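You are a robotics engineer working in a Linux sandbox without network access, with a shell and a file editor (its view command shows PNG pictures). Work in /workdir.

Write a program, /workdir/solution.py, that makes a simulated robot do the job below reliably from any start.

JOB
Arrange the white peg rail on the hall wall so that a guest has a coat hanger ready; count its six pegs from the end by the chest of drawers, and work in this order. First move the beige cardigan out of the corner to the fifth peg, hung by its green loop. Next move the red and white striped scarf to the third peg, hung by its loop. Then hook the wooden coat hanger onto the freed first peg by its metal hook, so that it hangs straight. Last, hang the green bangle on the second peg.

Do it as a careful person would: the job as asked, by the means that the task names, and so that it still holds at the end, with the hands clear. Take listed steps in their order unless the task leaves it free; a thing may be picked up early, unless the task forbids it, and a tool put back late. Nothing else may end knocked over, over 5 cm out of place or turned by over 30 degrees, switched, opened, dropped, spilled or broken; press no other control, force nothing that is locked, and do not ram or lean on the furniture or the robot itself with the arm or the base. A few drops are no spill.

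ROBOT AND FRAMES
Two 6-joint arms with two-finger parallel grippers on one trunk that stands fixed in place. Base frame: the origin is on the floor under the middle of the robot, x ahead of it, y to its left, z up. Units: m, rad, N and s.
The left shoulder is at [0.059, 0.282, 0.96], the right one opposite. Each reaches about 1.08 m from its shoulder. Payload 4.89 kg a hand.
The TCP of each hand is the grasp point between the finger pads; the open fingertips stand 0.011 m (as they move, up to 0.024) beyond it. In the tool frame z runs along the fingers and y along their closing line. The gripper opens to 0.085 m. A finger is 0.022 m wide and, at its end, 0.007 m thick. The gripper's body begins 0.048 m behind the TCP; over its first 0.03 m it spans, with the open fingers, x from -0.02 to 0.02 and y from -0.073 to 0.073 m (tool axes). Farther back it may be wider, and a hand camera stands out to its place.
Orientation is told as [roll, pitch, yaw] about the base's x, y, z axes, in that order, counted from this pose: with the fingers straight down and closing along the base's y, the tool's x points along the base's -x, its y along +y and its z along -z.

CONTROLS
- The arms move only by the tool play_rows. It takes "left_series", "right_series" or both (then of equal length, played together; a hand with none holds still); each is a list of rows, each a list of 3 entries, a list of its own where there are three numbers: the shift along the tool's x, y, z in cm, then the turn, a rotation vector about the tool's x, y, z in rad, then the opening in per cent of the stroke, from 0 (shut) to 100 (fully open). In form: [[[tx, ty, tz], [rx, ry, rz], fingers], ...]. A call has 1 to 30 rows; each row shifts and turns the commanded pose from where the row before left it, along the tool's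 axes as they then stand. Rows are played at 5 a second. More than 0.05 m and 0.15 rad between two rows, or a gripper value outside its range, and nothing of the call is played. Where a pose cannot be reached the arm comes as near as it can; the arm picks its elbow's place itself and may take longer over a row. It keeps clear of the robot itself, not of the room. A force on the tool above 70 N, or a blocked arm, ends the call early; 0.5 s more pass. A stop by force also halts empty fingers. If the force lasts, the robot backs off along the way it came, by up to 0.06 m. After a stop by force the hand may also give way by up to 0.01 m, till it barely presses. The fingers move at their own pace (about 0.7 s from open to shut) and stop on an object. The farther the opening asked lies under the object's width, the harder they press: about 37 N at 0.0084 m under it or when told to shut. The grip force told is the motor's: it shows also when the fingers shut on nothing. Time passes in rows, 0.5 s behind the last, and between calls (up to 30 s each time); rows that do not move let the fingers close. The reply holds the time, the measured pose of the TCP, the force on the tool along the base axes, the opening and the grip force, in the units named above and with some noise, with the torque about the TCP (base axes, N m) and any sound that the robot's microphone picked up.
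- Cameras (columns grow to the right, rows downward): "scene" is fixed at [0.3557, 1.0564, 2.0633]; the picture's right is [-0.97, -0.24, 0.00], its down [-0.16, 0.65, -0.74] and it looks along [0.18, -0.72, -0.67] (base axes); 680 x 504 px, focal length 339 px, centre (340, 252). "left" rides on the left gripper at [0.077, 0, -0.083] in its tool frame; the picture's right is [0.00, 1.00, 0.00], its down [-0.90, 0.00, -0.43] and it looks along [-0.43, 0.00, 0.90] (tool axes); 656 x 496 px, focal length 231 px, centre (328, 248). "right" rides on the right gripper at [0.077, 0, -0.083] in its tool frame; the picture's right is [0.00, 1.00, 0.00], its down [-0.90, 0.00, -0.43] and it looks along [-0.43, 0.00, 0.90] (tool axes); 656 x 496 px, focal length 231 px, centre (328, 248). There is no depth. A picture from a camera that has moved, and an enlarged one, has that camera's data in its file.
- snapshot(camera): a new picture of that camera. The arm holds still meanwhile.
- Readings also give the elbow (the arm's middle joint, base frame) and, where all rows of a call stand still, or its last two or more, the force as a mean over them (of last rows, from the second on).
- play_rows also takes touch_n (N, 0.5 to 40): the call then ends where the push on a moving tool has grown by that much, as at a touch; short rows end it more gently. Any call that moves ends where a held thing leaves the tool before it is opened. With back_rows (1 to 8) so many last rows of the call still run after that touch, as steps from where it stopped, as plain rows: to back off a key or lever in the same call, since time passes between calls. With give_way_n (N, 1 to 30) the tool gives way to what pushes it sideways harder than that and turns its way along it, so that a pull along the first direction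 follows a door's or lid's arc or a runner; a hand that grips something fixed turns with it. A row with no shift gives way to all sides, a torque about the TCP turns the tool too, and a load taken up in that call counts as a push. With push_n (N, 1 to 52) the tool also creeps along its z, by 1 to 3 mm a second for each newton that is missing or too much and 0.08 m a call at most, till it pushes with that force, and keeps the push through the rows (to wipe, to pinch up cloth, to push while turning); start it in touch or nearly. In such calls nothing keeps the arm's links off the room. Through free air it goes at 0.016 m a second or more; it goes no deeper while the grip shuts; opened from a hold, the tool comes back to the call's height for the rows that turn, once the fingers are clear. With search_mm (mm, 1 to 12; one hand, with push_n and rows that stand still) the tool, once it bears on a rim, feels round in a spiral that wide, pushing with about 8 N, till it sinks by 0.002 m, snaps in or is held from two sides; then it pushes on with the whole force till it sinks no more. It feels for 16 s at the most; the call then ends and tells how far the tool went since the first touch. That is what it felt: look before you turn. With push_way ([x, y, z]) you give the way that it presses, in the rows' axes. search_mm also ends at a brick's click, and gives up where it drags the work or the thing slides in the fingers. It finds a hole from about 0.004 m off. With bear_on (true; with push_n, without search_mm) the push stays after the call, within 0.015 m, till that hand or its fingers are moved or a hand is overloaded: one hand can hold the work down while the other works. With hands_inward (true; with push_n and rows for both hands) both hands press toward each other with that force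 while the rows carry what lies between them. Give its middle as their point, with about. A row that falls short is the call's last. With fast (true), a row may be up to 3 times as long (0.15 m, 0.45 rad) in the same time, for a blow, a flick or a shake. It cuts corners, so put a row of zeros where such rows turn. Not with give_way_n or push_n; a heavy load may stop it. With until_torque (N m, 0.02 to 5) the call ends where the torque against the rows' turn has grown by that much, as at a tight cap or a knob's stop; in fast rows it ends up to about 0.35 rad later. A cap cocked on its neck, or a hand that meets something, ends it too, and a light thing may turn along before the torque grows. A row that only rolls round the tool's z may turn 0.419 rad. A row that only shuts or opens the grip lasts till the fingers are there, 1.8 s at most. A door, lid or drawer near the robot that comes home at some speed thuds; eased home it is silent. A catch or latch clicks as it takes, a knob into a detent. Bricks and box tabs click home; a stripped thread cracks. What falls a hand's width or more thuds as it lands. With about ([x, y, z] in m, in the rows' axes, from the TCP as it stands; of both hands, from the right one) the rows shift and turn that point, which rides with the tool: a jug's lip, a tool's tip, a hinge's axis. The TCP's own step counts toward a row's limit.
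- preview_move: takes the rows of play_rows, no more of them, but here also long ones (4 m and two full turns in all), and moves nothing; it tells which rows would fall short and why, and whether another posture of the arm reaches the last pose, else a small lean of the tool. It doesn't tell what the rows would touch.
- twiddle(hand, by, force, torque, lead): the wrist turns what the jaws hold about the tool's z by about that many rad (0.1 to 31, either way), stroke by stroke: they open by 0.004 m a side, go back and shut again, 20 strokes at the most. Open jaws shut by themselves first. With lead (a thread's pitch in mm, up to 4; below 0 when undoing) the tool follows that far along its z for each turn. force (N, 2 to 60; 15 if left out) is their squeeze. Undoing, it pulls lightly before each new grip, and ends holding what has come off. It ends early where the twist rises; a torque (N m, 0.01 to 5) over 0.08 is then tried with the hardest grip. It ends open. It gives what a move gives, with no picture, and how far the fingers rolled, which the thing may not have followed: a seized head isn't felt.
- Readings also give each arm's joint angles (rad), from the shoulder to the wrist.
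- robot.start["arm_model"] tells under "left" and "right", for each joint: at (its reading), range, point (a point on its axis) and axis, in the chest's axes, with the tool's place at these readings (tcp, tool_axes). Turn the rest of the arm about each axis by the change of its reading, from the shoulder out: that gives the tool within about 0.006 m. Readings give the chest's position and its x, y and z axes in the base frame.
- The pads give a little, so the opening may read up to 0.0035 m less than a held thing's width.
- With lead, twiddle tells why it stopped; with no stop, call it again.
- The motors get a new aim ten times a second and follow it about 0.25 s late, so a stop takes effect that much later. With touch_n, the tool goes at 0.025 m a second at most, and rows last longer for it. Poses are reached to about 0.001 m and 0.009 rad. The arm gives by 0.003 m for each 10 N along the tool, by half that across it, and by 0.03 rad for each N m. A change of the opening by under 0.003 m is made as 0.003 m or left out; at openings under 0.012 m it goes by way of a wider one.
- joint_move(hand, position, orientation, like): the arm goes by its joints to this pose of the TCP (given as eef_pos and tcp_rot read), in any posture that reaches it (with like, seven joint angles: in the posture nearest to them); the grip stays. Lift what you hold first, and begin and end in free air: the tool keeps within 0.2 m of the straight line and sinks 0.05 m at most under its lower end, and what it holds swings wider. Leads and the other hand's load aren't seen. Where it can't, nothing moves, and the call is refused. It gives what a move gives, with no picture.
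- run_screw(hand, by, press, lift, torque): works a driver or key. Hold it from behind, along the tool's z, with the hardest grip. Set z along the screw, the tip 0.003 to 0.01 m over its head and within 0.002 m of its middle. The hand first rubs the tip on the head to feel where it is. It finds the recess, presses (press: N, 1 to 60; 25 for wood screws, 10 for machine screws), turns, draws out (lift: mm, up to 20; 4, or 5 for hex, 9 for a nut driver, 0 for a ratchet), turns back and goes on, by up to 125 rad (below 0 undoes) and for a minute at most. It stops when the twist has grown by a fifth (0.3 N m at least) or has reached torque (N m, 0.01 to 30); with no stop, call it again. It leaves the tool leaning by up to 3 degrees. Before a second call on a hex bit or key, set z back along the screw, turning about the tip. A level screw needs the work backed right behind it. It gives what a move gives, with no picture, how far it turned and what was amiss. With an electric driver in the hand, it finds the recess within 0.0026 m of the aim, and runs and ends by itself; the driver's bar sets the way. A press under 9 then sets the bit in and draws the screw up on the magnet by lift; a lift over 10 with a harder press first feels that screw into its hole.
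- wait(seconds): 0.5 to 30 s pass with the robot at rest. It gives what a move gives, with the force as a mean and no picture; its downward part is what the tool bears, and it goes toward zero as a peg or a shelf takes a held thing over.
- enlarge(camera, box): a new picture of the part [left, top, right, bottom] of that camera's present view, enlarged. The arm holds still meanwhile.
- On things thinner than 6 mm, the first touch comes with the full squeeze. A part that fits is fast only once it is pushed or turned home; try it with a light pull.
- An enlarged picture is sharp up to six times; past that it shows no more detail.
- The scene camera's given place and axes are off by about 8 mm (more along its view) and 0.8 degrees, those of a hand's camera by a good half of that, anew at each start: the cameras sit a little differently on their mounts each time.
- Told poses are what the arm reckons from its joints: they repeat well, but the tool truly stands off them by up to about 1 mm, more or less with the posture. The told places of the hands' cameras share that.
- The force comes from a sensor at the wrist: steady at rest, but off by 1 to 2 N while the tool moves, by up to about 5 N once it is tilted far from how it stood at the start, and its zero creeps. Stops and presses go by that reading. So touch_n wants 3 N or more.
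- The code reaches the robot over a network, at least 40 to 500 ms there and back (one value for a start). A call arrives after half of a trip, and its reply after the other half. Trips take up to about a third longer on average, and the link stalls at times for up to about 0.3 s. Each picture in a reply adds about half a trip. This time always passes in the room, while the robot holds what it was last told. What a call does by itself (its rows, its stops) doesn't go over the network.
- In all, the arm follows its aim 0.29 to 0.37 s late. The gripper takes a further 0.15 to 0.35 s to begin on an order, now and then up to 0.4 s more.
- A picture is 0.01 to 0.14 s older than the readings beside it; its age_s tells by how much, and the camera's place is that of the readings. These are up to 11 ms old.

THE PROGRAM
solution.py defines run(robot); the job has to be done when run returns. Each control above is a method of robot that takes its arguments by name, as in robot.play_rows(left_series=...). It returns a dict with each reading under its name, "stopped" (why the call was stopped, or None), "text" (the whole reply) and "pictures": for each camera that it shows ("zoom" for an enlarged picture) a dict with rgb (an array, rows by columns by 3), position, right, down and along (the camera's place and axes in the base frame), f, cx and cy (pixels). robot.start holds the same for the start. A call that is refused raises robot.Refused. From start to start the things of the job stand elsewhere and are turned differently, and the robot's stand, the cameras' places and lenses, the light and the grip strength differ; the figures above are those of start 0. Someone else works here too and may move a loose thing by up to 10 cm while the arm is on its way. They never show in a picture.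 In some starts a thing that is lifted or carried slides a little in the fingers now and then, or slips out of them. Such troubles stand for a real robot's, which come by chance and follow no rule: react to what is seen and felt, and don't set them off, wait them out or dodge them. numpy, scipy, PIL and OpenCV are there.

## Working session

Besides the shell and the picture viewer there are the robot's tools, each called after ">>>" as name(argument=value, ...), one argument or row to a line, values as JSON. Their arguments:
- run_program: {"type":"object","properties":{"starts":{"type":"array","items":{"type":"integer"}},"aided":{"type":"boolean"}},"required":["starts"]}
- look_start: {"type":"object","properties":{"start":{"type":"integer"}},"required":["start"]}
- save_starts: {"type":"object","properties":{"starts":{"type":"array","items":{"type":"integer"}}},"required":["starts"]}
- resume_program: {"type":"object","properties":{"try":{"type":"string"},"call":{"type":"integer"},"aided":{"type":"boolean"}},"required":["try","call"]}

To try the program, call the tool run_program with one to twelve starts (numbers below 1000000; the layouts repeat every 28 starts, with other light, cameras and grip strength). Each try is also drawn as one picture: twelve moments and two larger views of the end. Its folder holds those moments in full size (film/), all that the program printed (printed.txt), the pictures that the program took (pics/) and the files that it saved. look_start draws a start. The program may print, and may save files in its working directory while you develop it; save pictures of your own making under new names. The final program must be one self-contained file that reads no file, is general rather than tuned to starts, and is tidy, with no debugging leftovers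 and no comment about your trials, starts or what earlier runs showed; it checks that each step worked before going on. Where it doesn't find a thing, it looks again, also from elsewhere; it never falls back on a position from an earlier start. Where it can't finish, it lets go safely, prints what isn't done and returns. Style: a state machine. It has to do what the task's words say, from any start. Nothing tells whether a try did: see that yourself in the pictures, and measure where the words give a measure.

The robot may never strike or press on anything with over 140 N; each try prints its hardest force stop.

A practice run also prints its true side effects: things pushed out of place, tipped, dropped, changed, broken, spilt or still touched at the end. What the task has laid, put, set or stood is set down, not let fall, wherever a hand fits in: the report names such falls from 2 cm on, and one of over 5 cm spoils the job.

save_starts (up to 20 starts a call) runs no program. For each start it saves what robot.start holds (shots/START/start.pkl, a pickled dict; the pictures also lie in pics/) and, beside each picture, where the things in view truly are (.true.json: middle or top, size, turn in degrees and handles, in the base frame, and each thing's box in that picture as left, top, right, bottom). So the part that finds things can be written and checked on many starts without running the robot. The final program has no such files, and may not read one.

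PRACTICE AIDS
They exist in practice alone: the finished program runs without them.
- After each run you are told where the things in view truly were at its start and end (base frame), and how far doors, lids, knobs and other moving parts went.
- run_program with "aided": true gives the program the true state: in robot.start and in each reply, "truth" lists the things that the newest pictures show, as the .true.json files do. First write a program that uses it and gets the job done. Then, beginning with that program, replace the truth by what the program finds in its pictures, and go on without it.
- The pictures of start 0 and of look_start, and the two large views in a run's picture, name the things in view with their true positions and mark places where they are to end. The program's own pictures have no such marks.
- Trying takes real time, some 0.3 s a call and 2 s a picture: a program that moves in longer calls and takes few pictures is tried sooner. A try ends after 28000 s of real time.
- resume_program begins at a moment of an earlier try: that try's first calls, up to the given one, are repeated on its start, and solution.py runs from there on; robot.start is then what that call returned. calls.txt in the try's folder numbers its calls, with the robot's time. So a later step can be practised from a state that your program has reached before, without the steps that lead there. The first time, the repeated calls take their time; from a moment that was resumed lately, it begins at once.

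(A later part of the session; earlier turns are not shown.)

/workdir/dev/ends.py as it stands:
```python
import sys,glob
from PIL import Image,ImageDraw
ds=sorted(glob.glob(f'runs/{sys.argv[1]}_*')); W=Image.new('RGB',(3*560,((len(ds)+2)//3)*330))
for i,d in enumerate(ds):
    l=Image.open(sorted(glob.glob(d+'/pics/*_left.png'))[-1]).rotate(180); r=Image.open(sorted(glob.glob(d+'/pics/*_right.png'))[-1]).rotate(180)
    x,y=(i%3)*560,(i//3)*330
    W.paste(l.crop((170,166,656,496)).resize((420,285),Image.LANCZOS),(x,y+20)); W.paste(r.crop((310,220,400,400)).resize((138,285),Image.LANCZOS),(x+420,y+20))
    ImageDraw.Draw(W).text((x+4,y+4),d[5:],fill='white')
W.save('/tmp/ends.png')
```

View /tmp/ends.png

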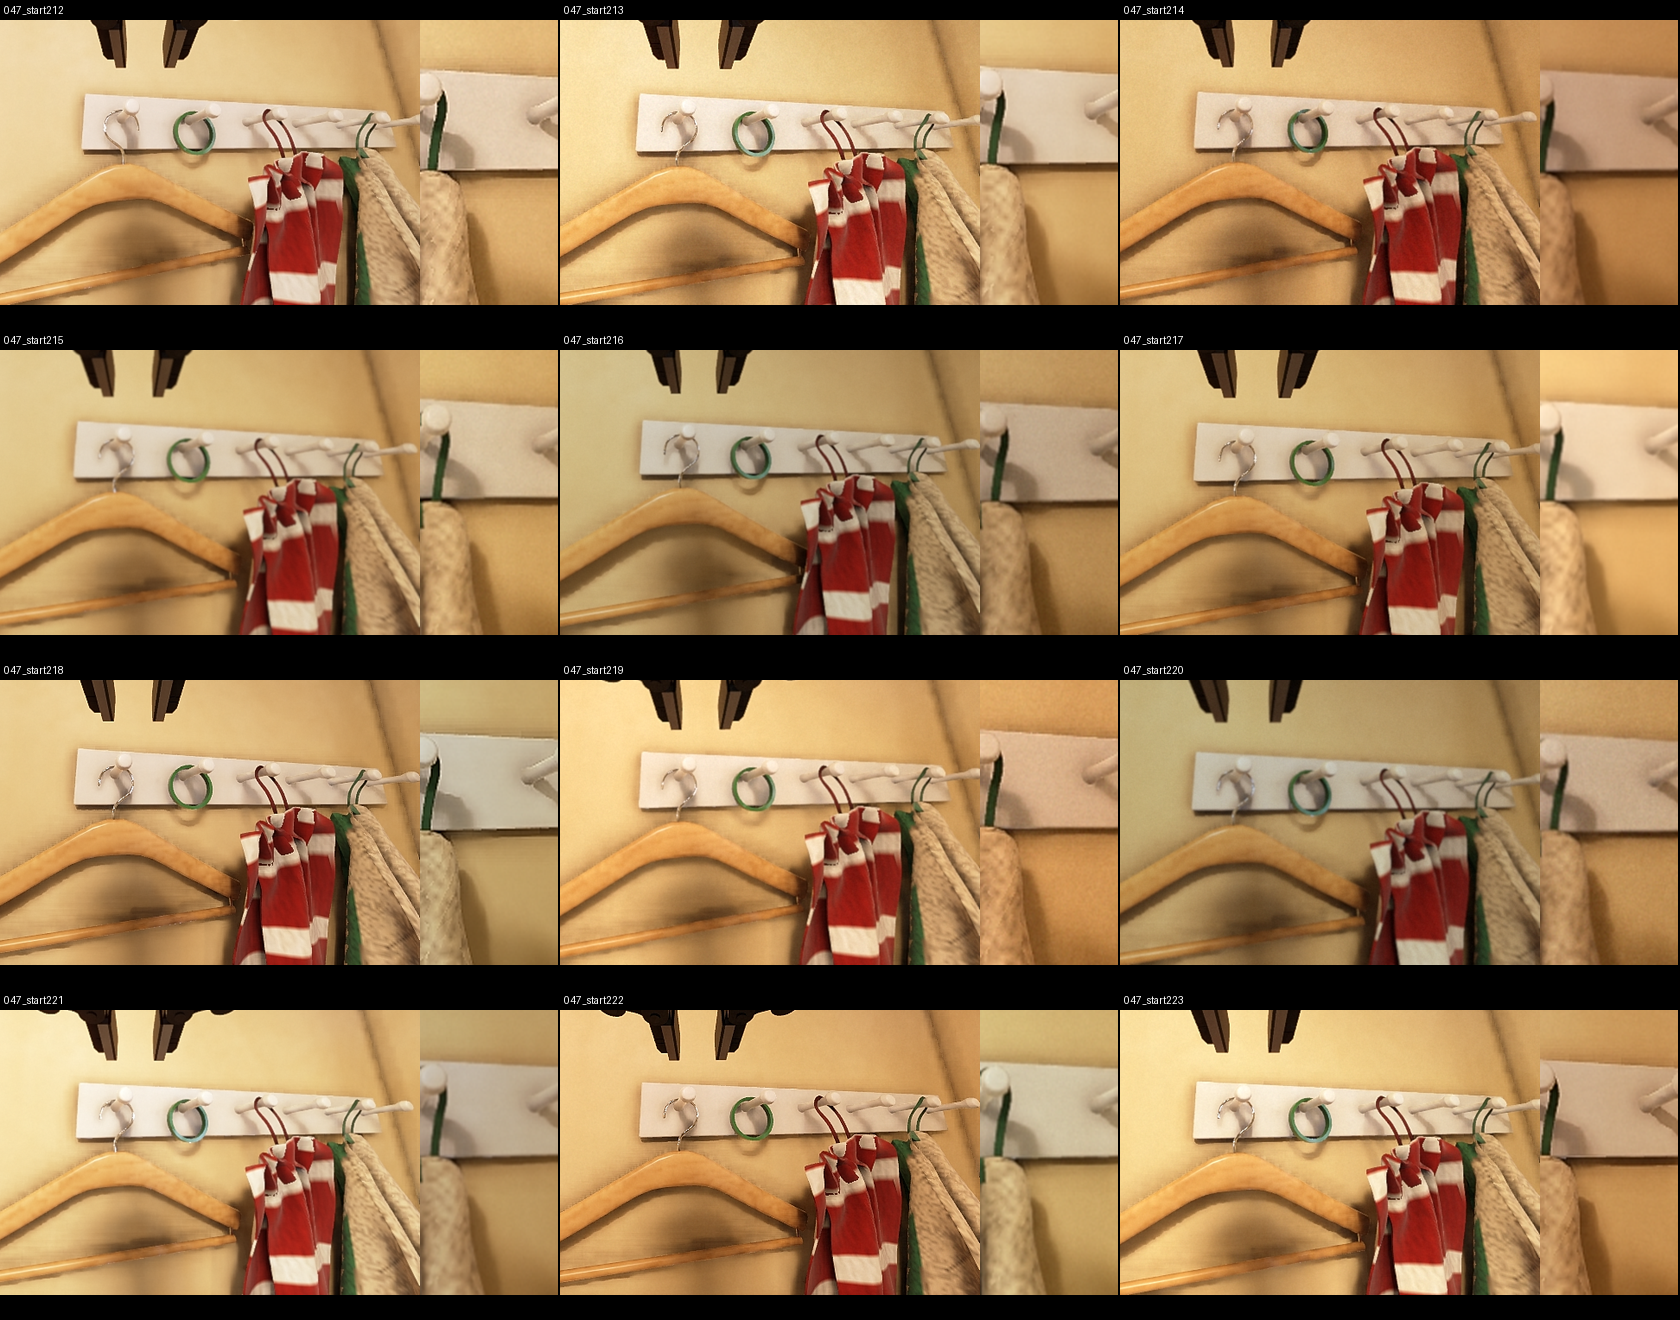

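>>> run_program(
  starts=[308,309,310,311,322,1409,2518,3627,4736,5845,6954,8063],
)

```text
start 308: the program ran to its end; ended at 366 s after 150 calls; force stops 0; side effects: none; picture: runs/048_start308/film.png
truly, at the start (base frame, m): cardigan middle [0.701, -0.56, 1.118], turned 86.0 degrees; fifth peg rail hook top [0.746, -0.408, 1.563], turned -90.0 degrees; scarf middle [0.733, 0.082, 1.116], turned -90.0 degrees; third peg rail hook top [0.746, -0.158, 1.563], turned -90.0 degrees; wooden hanger middle [0.482, 0.591, 0.807], turned -174.0 degrees; left peg rail hook top [0.746, 0.092, 1.563], turned -90.0 degrees; bangle middle [0.625, 0.269, 0.806], turned -104.0 degrees; second peg rail hook top [0.746, -0.033, 1.563], turned -90.0 degrees
truly, at the end (base frame, m): cardigan middle [0.703, -0.432, 1.115], turned 86.0 degrees; fifth peg rail hook top [0.746, -0.408, 1.563], turned -90.0 degrees; scarf middle [0.729, -0.162, 1.116], turned -90.0 degrees; third peg rail hook top [0.746, -0.158, 1.563], turned -90.0 degrees; wooden hanger middle [0.771, 0.092, 1.446], turned -90.0 degrees; left peg rail hook top [0.746, 0.092, 1.563], turned -90.0 degrees; bangle middle [0.762, -0.03, 1.528], turned -92.0 degrees; second peg rail hook top [0.746, -0.033, 1.563], turned -90.0 degrees
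truly, parts that move: speaker key slides from 0 (shut) to 4 (open) mm: -0 at the start, -0 to -0 on the way, -0 at the end; play key slides from 0 (shut) to 4 (open) mm: -0 at the start, -0 to -0 on the way, -0 at the end; erase key slides from 0 (shut) to 4 (open) mm: -0 at the start, -0 to -0 on the way, -0 at the end; phone three key slides from 0 (shut) to 4 (open) mm: -0 at the start, -0 to -0 on the way, -0 at the end; phone six key slides from 0 (shut) to 4 (open) mm: -0 at the start, -0 to -0 on the way, -0 at the end; phone nine key slides from 0 (shut) to 4 (open) mm: -0 at the start, -0 to -0 on the way, -0 at the end; phone pound key slides from 0 (shut) to 4 (open) mm: -0 at the start, -0 to -0 on the way, -0 at the end
TAKE bangle: the fingers did not get a good grip

start 309: the program ran to its end; ended at 289 s after 134 calls; force stops 0; side effects: none; picture: runs/048_start309/film.png
truly, at the start (base frame, m): cardigan middle [0.751, -0.51, 1.118], turned 86.0 degrees; fifth peg rail hook top [0.796, -0.357, 1.563], turned -90.0 degrees; scarf middle [0.783, 0.132, 1.116], turned -90.0 degrees; third peg rail hook top [0.796, -0.107, 1.563], turned -90.0 degrees; wooden hanger middle [0.489, 0.52, 0.807], turned 90.0 degrees; left peg rail hook top [0.796, 0.143, 1.563], turned -90.0 degrees; bangle middle [0.667, 0.617, 0.806], turned -21.0 degrees; second peg rail hook top [0.796, 0.018, 1.563], turned -90.0 degrees
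truly, at the end (base frame, m): cardigan middle [0.753, -0.38, 1.115], turned 86.0 degrees; fifth peg rail hook top [0.796, -0.357, 1.563], turned -90.0 degrees; scarf middle [0.784, -0.099, 1.118], turned -88.0 degrees; third peg rail hook top [0.796, -0.107, 1.563], turned -90.0 degrees; wooden hanger middle [0.82, 0.141, 1.446], turned -90.0 degrees; left peg rail hook top [0.796, 0.143, 1.563], turned -90.0 degrees; bangle middle [0.817, 0.018, 1.528], turned -87.0 degrees; second peg rail hook top [0.796, 0.018, 1.563], turned -90.0 degrees
truly, parts that move: hall chest top right drawer slides from 0 (shut) to 320 (open) mm: 0 at the start, 0 to 0 on the way, 0 at the end; hall chest middle right drawer slides from 0 (shut) to 320 (open) mm: 0 at the start, 0 to 0 on the way, 0 at the end; speaker key slides from 0 (shut) to 4 (open) mm: -0 at the start, -0 to -0 on the way, -0 at the end; play key slides from 0 (shut) to 4 (open) mm: -0 at the start, -0 to -0 on the way, -0 at the end; erase key slides from 0 (shut) to 4 (open) mm: -0 at the start, -0 to -0 on the way, -0 at the end

start 310: the program ran to its end; ended at 296 s after 141 calls; force stops 0; side effects: none; picture: runs/048_start310/film.png
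truly, at the start (base frame, m): cardigan middle [0.751, -0.46, 1.118], turned 86.0 degrees; fifth peg rail hook top [0.796, -0.307, 1.563], turned -90.0 degrees; scarf middle [0.783, 0.182, 1.116], turned -90.0 degrees; third peg rail hook top [0.796, -0.057, 1.563], turned -90.0 degrees; wooden hanger middle [0.489, 0.57, 0.807], turned 90.0 degrees; left peg rail hook top [0.796, 0.193, 1.563], turned -90.0 degrees; bangle middle [0.791, 0.561, 0.806], turned 31.0 degrees; second peg rail hook top [0.796, 0.068, 1.563], turned -90.0 degrees
truly, at the end (base frame, m): cardigan middle [0.756, -0.333, 1.117], turned 91.0 degrees; fifth peg rail hook top [0.796, -0.307, 1.563], turned -90.0 degrees; scarf middle [0.779, -0.063, 1.115], turned -90.0 degrees; third peg rail hook top [0.796, -0.057, 1.563], turned -90.0 degrees; wooden hanger middle [0.819, 0.191, 1.446], turned -89.0 degrees; left peg rail hook top [0.796, 0.193, 1.563], turned -90.0 degrees; bangle middle [0.813, 0.069, 1.528], turned -24.0 degrees; second peg rail hook top [0.796, 0.068, 1.563], turned -90.0 degrees

start 311: the program ran to its end; ended at 313 s after 137 calls; force stops 0; side effects: none; picture: runs/048_start311/film.png
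truly, at the start (base frame, m): cardigan middle [0.701, -0.51, 1.118], turned 86.0 degrees; fifth peg rail hook top [0.746, -0.357, 1.563], turned -90.0 degrees; scarf middle [0.733, 0.132, 1.116], turned -90.0 degrees; third peg rail hook top [0.746, -0.107, 1.563], turned -90.0 degrees; wooden hanger middle [0.538, 0.737, 0.807], turned 155.0 degrees; left peg rail hook top [0.746, 0.143, 1.563], turned -90.0 degrees; bangle middle [0.39, 0.393, 0.806], turned -7.0 degrees; second peg rail hook top [0.746, 0.018, 1.563], turned -90.0 degrees
truly, at the end (base frame, m): cardigan middle [0.702, -0.383, 1.112], turned 87.0 degrees; fifth peg rail hook top [0.746, -0.357, 1.563], turned -90.0 degrees; scarf middle [0.731, -0.117, 1.116], turned -89.0 degrees; third peg rail hook top [0.746, -0.107, 1.563], turned -90.0 degrees; wooden hanger middle [0.77, 0.142, 1.447], turned -90.0 degrees; left peg rail hook top [0.746, 0.143, 1.563], turned -90.0 degrees; bangle middle [0.759, 0.019, 1.529], turned -63.0 degrees; second peg rail hook top [0.746, 0.018, 1.563], turned -90.0 degrees
truly, parts that move: speaker key slides from 0 (shut) to 4 (open) mm: -0 at the start, -0 to -0 on the way, -0 at the end; play key slides from 0 (shut) to 4 (open) mm: -0 at the start, -0 to -0 on the way, -0 at the end; erase key slides from 0 (shut) to 4 (open) mm: -0 at the start, -0 to -0 on the way, -0 at the end; phone three key slides from 0 (shut) to 4 (open) mm: -0 at the start, -0 to -0 on the way, -0 at the end; phone six key slides from 0 (shut) to 4 (open) mm: -0 at the start, -0 to -0 on the way, -0 at the end; phone nine key slides from 0 (shut) to 4 (open) mm: -0 at the start, -0 to -0 on the way, -0 at the end

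start 322: the program ran to its end; ended at 411 s after 182 calls; force stops 0; side effects: none; picture: runs/048_start322/film.png
truly, at the start (base frame, m): cardigan middle [0.851, -0.61, 1.118], turned 86.0 degrees; fifth peg rail hook top [0.896, -0.457, 1.563], turned -90.0 degrees; scarf middle [0.883, 0.032, 1.116], turned -90.0 degrees; third peg rail hook top [0.896, -0.207, 1.563], turned -90.0 degrees; wooden hanger middle [0.583, 0.406, 0.807], turned 94.0 degrees; left peg rail hook top [0.896, 0.043, 1.563], turned -90.0 degrees; bangle middle [0.785, 0.499, 0.806], turned 46.0 degrees; second peg rail hook top [0.896, -0.082, 1.563], turned -90.0 degrees
truly, at the end (base frame, m): cardigan middle [0.853, -0.482, 1.115], turned 87.0 degrees; fifth peg rail hook top [0.896, -0.457, 1.563], turned -90.0 degrees; scarf middle [0.884, -0.214, 1.117], turned -91.0 degrees; third peg rail hook top [0.896, -0.207, 1.563], turned -90.0 degrees; wooden hanger middle [0.919, 0.041, 1.446], turned -91.0 degrees; left peg rail hook top [0.896, 0.043, 1.563], turned -90.0 degrees; bangle middle [0.901, -0.082, 1.529], turned -22.0 degrees; second peg rail hook top [0.896, -0.082, 1.563], turned -90.0 degrees
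TAKE scarf: it does not come off its peg

start 1409: the program ran to its end; ended at 322 s after 140 calls; force stops 0; side effects: none; picture: runs/048_start1409/film.png
truly, at the start (base frame, m): cardigan middle [0.801, -0.46, 1.118], turned 86.0 degrees; fifth peg rail hook top [0.846, -0.307, 1.563], turned -90.0 degrees; scarf middle [0.833, 0.182, 1.116], turned -90.0 degrees; third peg rail hook top [0.846, -0.057, 1.563], turned -90.0 degrees; wooden hanger middle [0.553, 0.502, 0.807], turned 95.0 degrees; left peg rail hook top [0.846, 0.193, 1.563], turned -90.0 degrees; bangle middle [0.789, 0.622, 0.806], turned -4.0 degrees; second peg rail hook top [0.846, 0.068, 1.563], turned -90.0 degrees
truly, at the end (base frame, m): cardigan middle [0.802, -0.332, 1.115], turned 86.0 degrees; fifth peg rail hook top [0.846, -0.307, 1.563], turned -90.0 degrees; scarf middle [0.832, -0.058, 1.116], turned -89.0 degrees; third peg rail hook top [0.846, -0.057, 1.563], turned -90.0 degrees; wooden hanger middle [0.869, 0.192, 1.446], turned -91.0 degrees; left peg rail hook top [0.846, 0.193, 1.563], turned -90.0 degrees; bangle middle [0.858, 0.068, 1.529], turned -25.0 degrees; second peg rail hook top [0.846, 0.068, 1.563], turned -90.0 degrees
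truly, parts that move: hall chest top right drawer slides from 0 (shut) to 320 (open) mm: 0 at the start, 0 to 0 on the way, 0 at the end; hall chest middle right drawer slides from 0 (shut) to 320 (open) mm: 0 at the start, 0 to 0 on the way, 0 at the end

start 2518: the program ran to its end; ended at 298 s after 139 calls; force stops 0; side effects: none; picture: runs/048_start2518/film.png
truly, at the start (base frame, m): cardigan middle [0.701, -0.56, 1.118], turned 86.0 degrees; fifth peg rail hook top [0.746, -0.408, 1.563], turned -90.0 degrees; scarf middle [0.733, 0.082, 1.116], turned -90.0 degrees; third peg rail hook top [0.746, -0.158, 1.563], turned -90.0 degrees; wooden hanger middle [0.439, 0.47, 0.807], turned 90.0 degrees; left peg rail hook top [0.746, 0.092, 1.563], turned -90.0 degrees; bangle middle [0.617, 0.457, 0.806], turned -178.0 degrees; second peg rail hook top [0.746, -0.033, 1.563], turned -90.0 degrees
truly, at the end (base frame, m): cardigan middle [0.702, -0.433, 1.114], turned 86.0 degrees; fifth peg rail hook top [0.746, -0.408, 1.563], turned -90.0 degrees; scarf middle [0.731, -0.163, 1.116], turned -90.0 degrees; third peg rail hook top [0.746, -0.158, 1.563], turned -90.0 degrees; wooden hanger middle [0.77, 0.092, 1.446], turned -90.0 degrees; left peg rail hook top [0.746, 0.092, 1.563], turned -90.0 degrees; bangle middle [0.762, -0.032, 1.528], turned 162.0 degrees; second peg rail hook top [0.746, -0.033, 1.563], turned -90.0 degrees
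truly, parts that move: hall chest top right drawer slides from 0 (shut) to 320 (open) mm: 0 at the start, 0 to 0 on the way, 0 at the end; hall chest middle right drawer slides from 0 (shut) to 320 (open) mm: 0 at the start, 0 to 0 on the way, 0 at the end

start 3627: the program ran to its end; ended at 327 s after 142 calls; force stops 0; side effects: none; picture: runs/048_start3627/film.png
truly, at the start (base frame, m): cardigan middle [0.801, -0.51, 1.118], turned 86.0 degrees; fifth peg rail hook top [0.846, -0.357, 1.563], turned -90.0 degrees; scarf middle [0.833, 0.132, 1.116], turned -90.0 degrees; third peg rail hook top [0.846, -0.107, 1.563], turned -90.0 degrees; wooden hanger middle [0.539, 0.52, 0.807], turned 90.0 degrees; left peg rail hook top [0.846, 0.143, 1.563], turned -90.0 degrees; bangle middle [0.749, 0.581, 0.806], turned -60.0 degrees; second peg rail hook top [0.846, 0.018, 1.563], turned -90.0 degrees
truly, at the end (base frame, m): cardigan middle [0.801, -0.382, 1.112], turned 85.0 degrees; fifth peg rail hook top [0.846, -0.357, 1.563], turned -90.0 degrees; scarf middle [0.833, -0.115, 1.115], turned -90.0 degrees; third peg rail hook top [0.846, -0.107, 1.563], turned -90.0 degrees; wooden hanger middle [0.872, 0.142, 1.446], turned -90.0 degrees; left peg rail hook top [0.846, 0.143, 1.563], turned -90.0 degrees; bangle middle [0.862, 0.018, 1.528], turned -89.0 degrees; second peg rail hook top [0.846, 0.018, 1.563], turned -90.0 degrees

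start 4736: the program ran to its end; ended at 293 s after 141 calls; force stops 0; side effects: none; picture: runs/048_start4736/film.png
truly, at the start (base frame, m): cardigan middle [0.801, -0.56, 1.118], turned 86.0 degrees; fifth peg rail hook top [0.846, -0.408, 1.563], turned -90.0 degrees; scarf middle [0.833, 0.082, 1.116], turned -90.0 degrees; third peg rail hook top [0.846, -0.158, 1.563], turned -90.0 degrees; wooden hanger middle [0.516, 0.597, 0.807], turned 100.0 degrees; left peg rail hook top [0.846, 0.092, 1.563], turned -90.0 degrees; bangle middle [0.634, 0.29, 0.806], turned 79.0 degrees; second peg rail hook top [0.846, -0.033, 1.563], turned -90.0 degrees
truly, at the end (base frame, m): cardigan middle [0.803, -0.43, 1.114], turned 86.0 degrees; fifth peg rail hook top [0.846, -0.408, 1.563], turned -90.0 degrees; scarf middle [0.833, -0.163, 1.116], turned -91.0 degrees; third peg rail hook top [0.846, -0.158, 1.563], turned -90.0 degrees; wooden hanger middle [0.87, 0.091, 1.446], turned -91.0 degrees; left peg rail hook top [0.846, 0.092, 1.563], turned -90.0 degrees; bangle middle [0.862, -0.033, 1.528], turned 89.0 degrees; second peg rail hook top [0.846, -0.033, 1.563], turned -90.0 degrees
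truly, parts that move: hall chest top right drawer slides from 0 (shut) to 320 (open) mm: 0 at the start, 0 to 0 on the way, 0 at the end; hall chest middle right drawer slides from 0 (shut) to 320 (open) mm: 0 at the start, 0 to 0 on the way, 0 at the end

start 5845: the program ran to its end; ended at 301 s after 139 calls; force stops 0; side effects: none; picture: runs/048_start5845/film.png
truly, at the start (base frame, m): cardigan middle [0.751, -0.51, 1.118], turned 86.0 degrees; fifth peg rail hook top [0.796, -0.357, 1.563], turned -90.0 degrees; scarf middle [0.783, 0.132, 1.116], turned -90.0 degrees; third peg rail hook top [0.796, -0.107, 1.563], turned -90.0 degrees; wooden hanger middle [0.455, 0.568, 0.807], turned -94.0 degrees; left peg rail hook top [0.796, 0.143, 1.563], turned -90.0 degrees; bangle middle [0.797, 0.534, 0.806], turned 100.0 degrees; second peg rail hook top [0.796, 0.018, 1.563], turned -90.0 degrees
truly, at the end (base frame, m): cardigan middle [0.753, -0.381, 1.114], turned 86.0 degrees; fifth peg rail hook top [0.796, -0.357, 1.563], turned -90.0 degrees; scarf middle [0.782, -0.115, 1.115], turned -90.0 degrees; third peg rail hook top [0.796, -0.107, 1.563], turned -90.0 degrees; wooden hanger middle [0.822, 0.142, 1.446], turned -89.0 degrees; left peg rail hook top [0.796, 0.143, 1.563], turned -90.0 degrees; bangle middle [0.81, 0.018, 1.528], turned 88.0 degrees; second peg rail hook top [0.796, 0.018, 1.563], turned -90.0 degrees
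truly, parts that move: hall chest top right drawer slides from 0 (shut) to 320 (open) mm: 0 at the start, 0 to 0 on the way, 0 at the end; hall chest middle right drawer slides from 0 (shut) to 320 (open) mm: 0 at the start, 0 to 0 on the way, 0 at the end; erase key slides from 0 (shut) to 4 (open) mm: -0 at the start, -0 to -0 on the way, -0 at the end; play key slides from 0 (shut) to 4 (open) mm: -0 at the start, -0 to -0 on the way, -0 at the end; speaker key slides from 0 (shut) to 4 (open) mm: -0 at the start, -0 to -0 on the way, -0 at the end

start 6954: the program ran to its end; ended at 312 s after 141 calls; force stops 0; side effects: none; picture: runs/048_start6954/film.png
truly, at the start (base frame, m): cardigan middle [0.751, -0.46, 1.118], turned 86.0 degrees; fifth peg rail hook top [0.796, -0.307, 1.563], turned -90.0 degrees; scarf middle [0.783, 0.182, 1.116], turned -90.0 degrees; third peg rail hook top [0.796, -0.057, 1.563], turned -90.0 degrees; wooden hanger middle [0.489, 0.57, 0.807], turned 90.0 degrees; left peg rail hook top [0.796, 0.193, 1.563], turned -90.0 degrees; bangle middle [0.676, 0.591, 0.806], turned -25.0 degrees; second peg rail hook top [0.796, 0.068, 1.563], turned -90.0 degrees
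truly, at the end (base frame, m): cardigan middle [0.752, -0.332, 1.115], turned 86.0 degrees; fifth peg rail hook top [0.796, -0.307, 1.563], turned -90.0 degrees; scarf middle [0.783, -0.064, 1.116], turned -90.0 degrees; third peg rail hook top [0.796, -0.057, 1.563], turned -90.0 degrees; wooden hanger middle [0.821, 0.192, 1.446], turned -91.0 degrees; left peg rail hook top [0.796, 0.193, 1.563], turned -90.0 degrees; bangle middle [0.812, 0.067, 1.528], turned -84.0 degrees; second peg rail hook top [0.796, 0.068, 1.563], turned -90.0 degrees

start 8063: the program ran to its end; ended at 342 s after 151 calls; force stops 0; side effects: none; picture: runs/048_start8063/film.png
truly, at the start (base frame, m): cardigan middle [0.751, -0.56, 1.118], turned 86.0 degrees; fifth peg rail hook top [0.796, -0.408, 1.563], turned -90.0 degrees; scarf middle [0.783, 0.082, 1.116], turned -90.0 degrees; third peg rail hook top [0.796, -0.158, 1.563], turned -90.0 degrees; wooden hanger middle [0.523, 0.698, 0.807], turned 113.0 degrees; left peg rail hook top [0.796, 0.092, 1.563], turned -90.0 degrees; bangle middle [0.628, 0.318, 0.806], turned 65.0 degrees; second peg rail hook top [0.796, -0.033, 1.563], turned -90.0 degrees
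truly, at the end (base frame, m): cardigan middle [0.752, -0.432, 1.112], turned 85.0 degrees; fifth peg rail hook top [0.796, -0.408, 1.563], turned -90.0 degrees; scarf middle [0.783, -0.165, 1.115], turned -90.0 degrees; third peg rail hook top [0.796, -0.158, 1.563], turned -90.0 degrees; wooden hanger middle [0.82, 0.093, 1.446], turned -90.0 degrees; left peg rail hook top [0.796, 0.092, 1.563], turned -90.0 degrees; bangle middle [0.813, -0.031, 1.528], turned 89.0 degrees; second peg rail hook top [0.796, -0.033, 1.563], turned -90.0 degrees
truly, parts that move: hall chest top right drawer slides from 0 (shut) to 320 (open) mm: 0 at the start, 0 to 0 on the way, 0 at the end; play key slides from 0 (shut) to 4 (open) mm: -0 at the start, -0 to -0 on the way, -0 at the end; erase key slides from 0 (shut) to 4 (open) mm: -0 at the start, -0 to -0 on the way, -0 at the end; speaker key slides from 0 (shut) to 4 (open) mm: -0 at the start, -0 to -0 on the way, -0 at the end; hall chest middle right drawer slides from 0 (shut) to 320 (open) mm: 0 at the start, 0 to 0 on the way, 0 at the end; phone nine key slides from 0 (shut) to 4 (open) mm: -0 at the start, -0 to -0 on the way, -0 at the end; phone pound key slides from 0 (shut) to 4 (open) mm: -0 at the start, -0 to -0 on the way, -0 at the end; phone six key slides from 0 (shut) to 4 (open) mm: -0 at the start, -0 to -0 on the way, -0 at the end
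TAKE bangle: the fingers did not get a good grip
```

```bash
cd /workdir && sed -i 's/r.crop((310,220,400,400))/r.crop((262,220,352,400))/' dev/ends.py && python dev/ends.py 048; sed -n 40,66p runs/048_start322/calls.txt | cut -c1-140; md5sum solution.py runs/048_start322/solution.py
```

```text
40 89.6 s play_rows
41 90.0 s snapshot
42 92.5 s play_rows
43 96.2 s play_rows
44 98.8 s play_rows
45 100.4 s play_rows
46 101.8 s play_rows
47 102.9 s play_rows
48 104.2 s play_rows
49 105.7 s play_rows
50 107.0 s play_rows
51 108.4 s play_rows
52 109.8 s play_rows
53 110.9 s play_rows
54 112.2 s play_rows
55 114.0 s play_rows
56 115.6 s play_rows
57 116.9 s play_rows
58 118.0 s play_rows
59 119.2 s play_rows
60 120.6 s play_rows
61 122.3 s play_rows
62 127.9 s play_rows
63 133.0 s play_rows
64 133.4 s snapshot
65 135.7 s play_rows
66 136.0 s snapshot
6434865d97728a6c6b94befa61f641ba  solution.py
6434865d97728a6c6b94befa61f641ba  runs/048_start322/solution.py
```

View /tmp/ends.png

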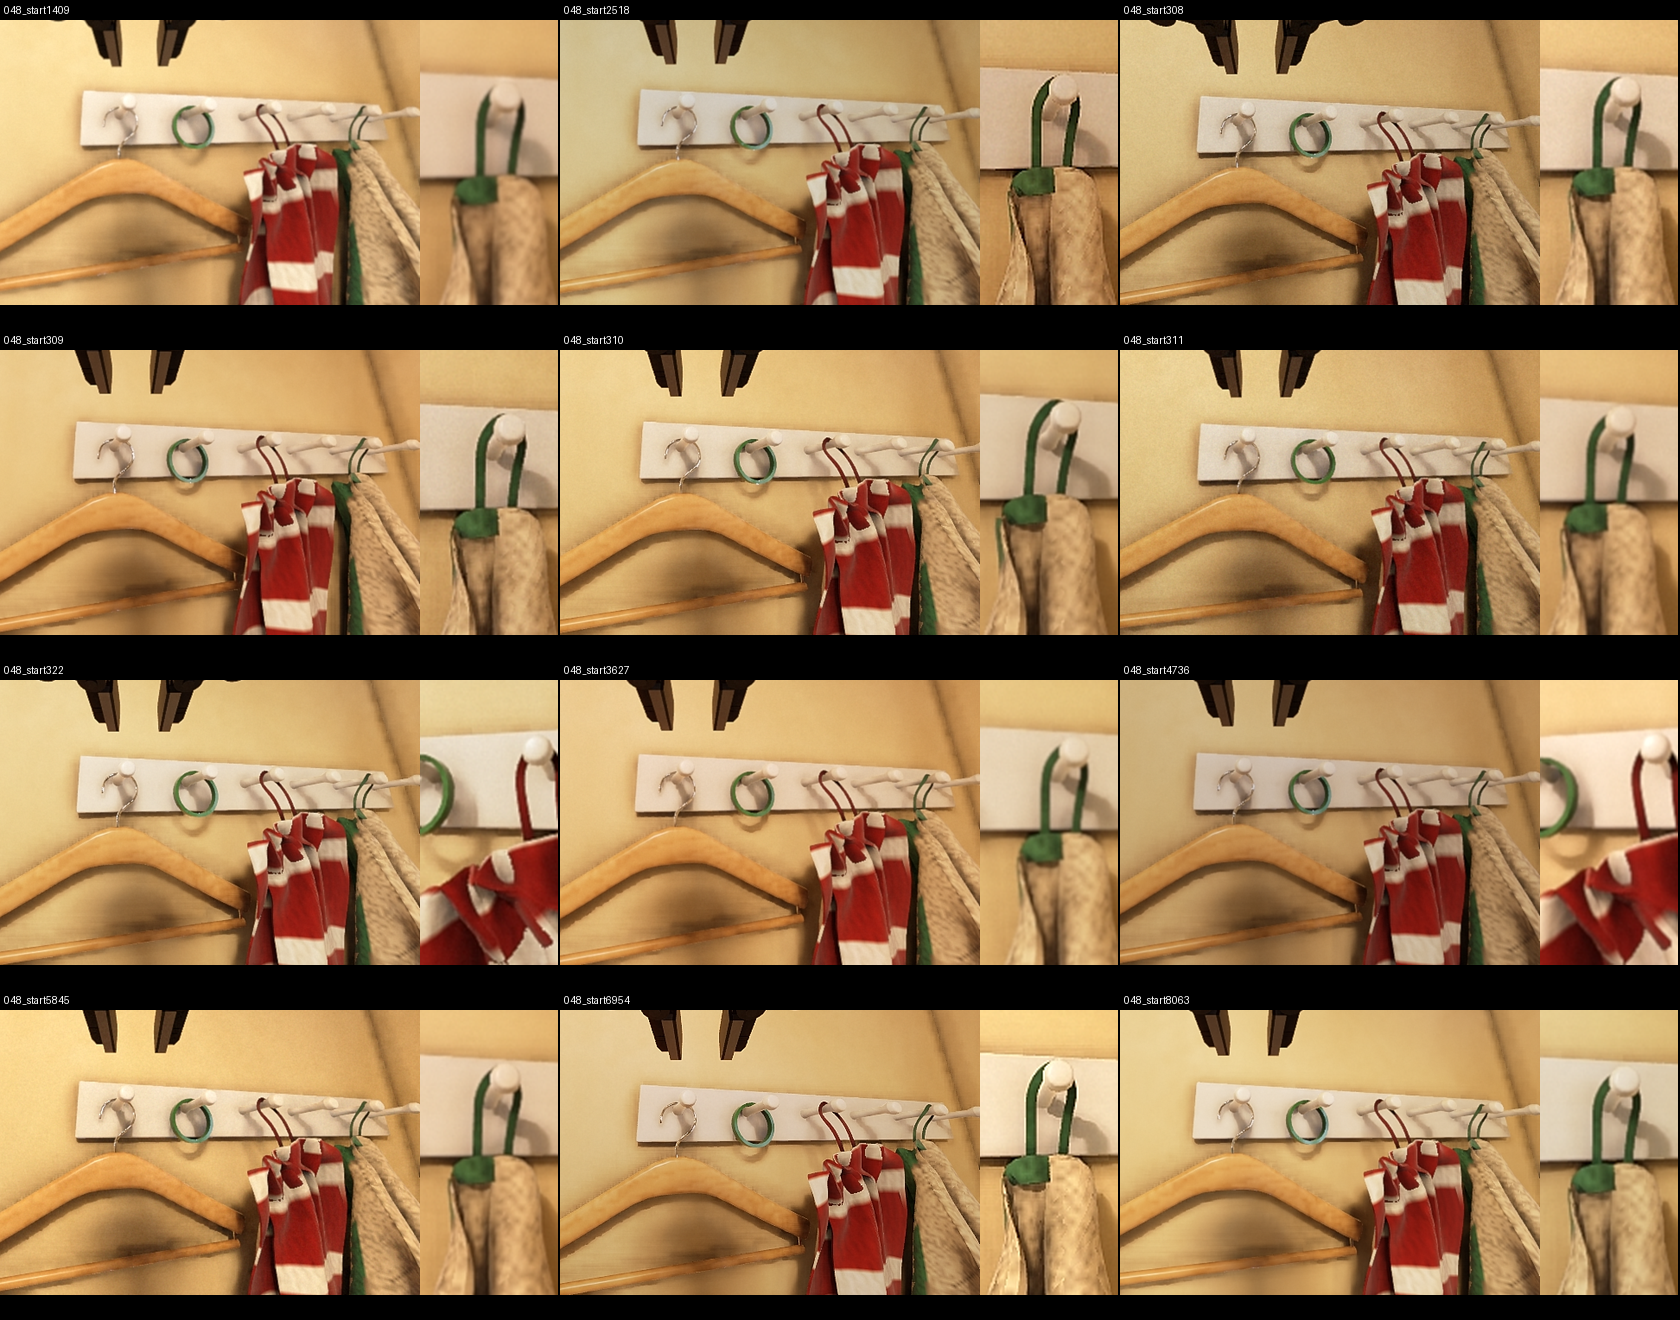

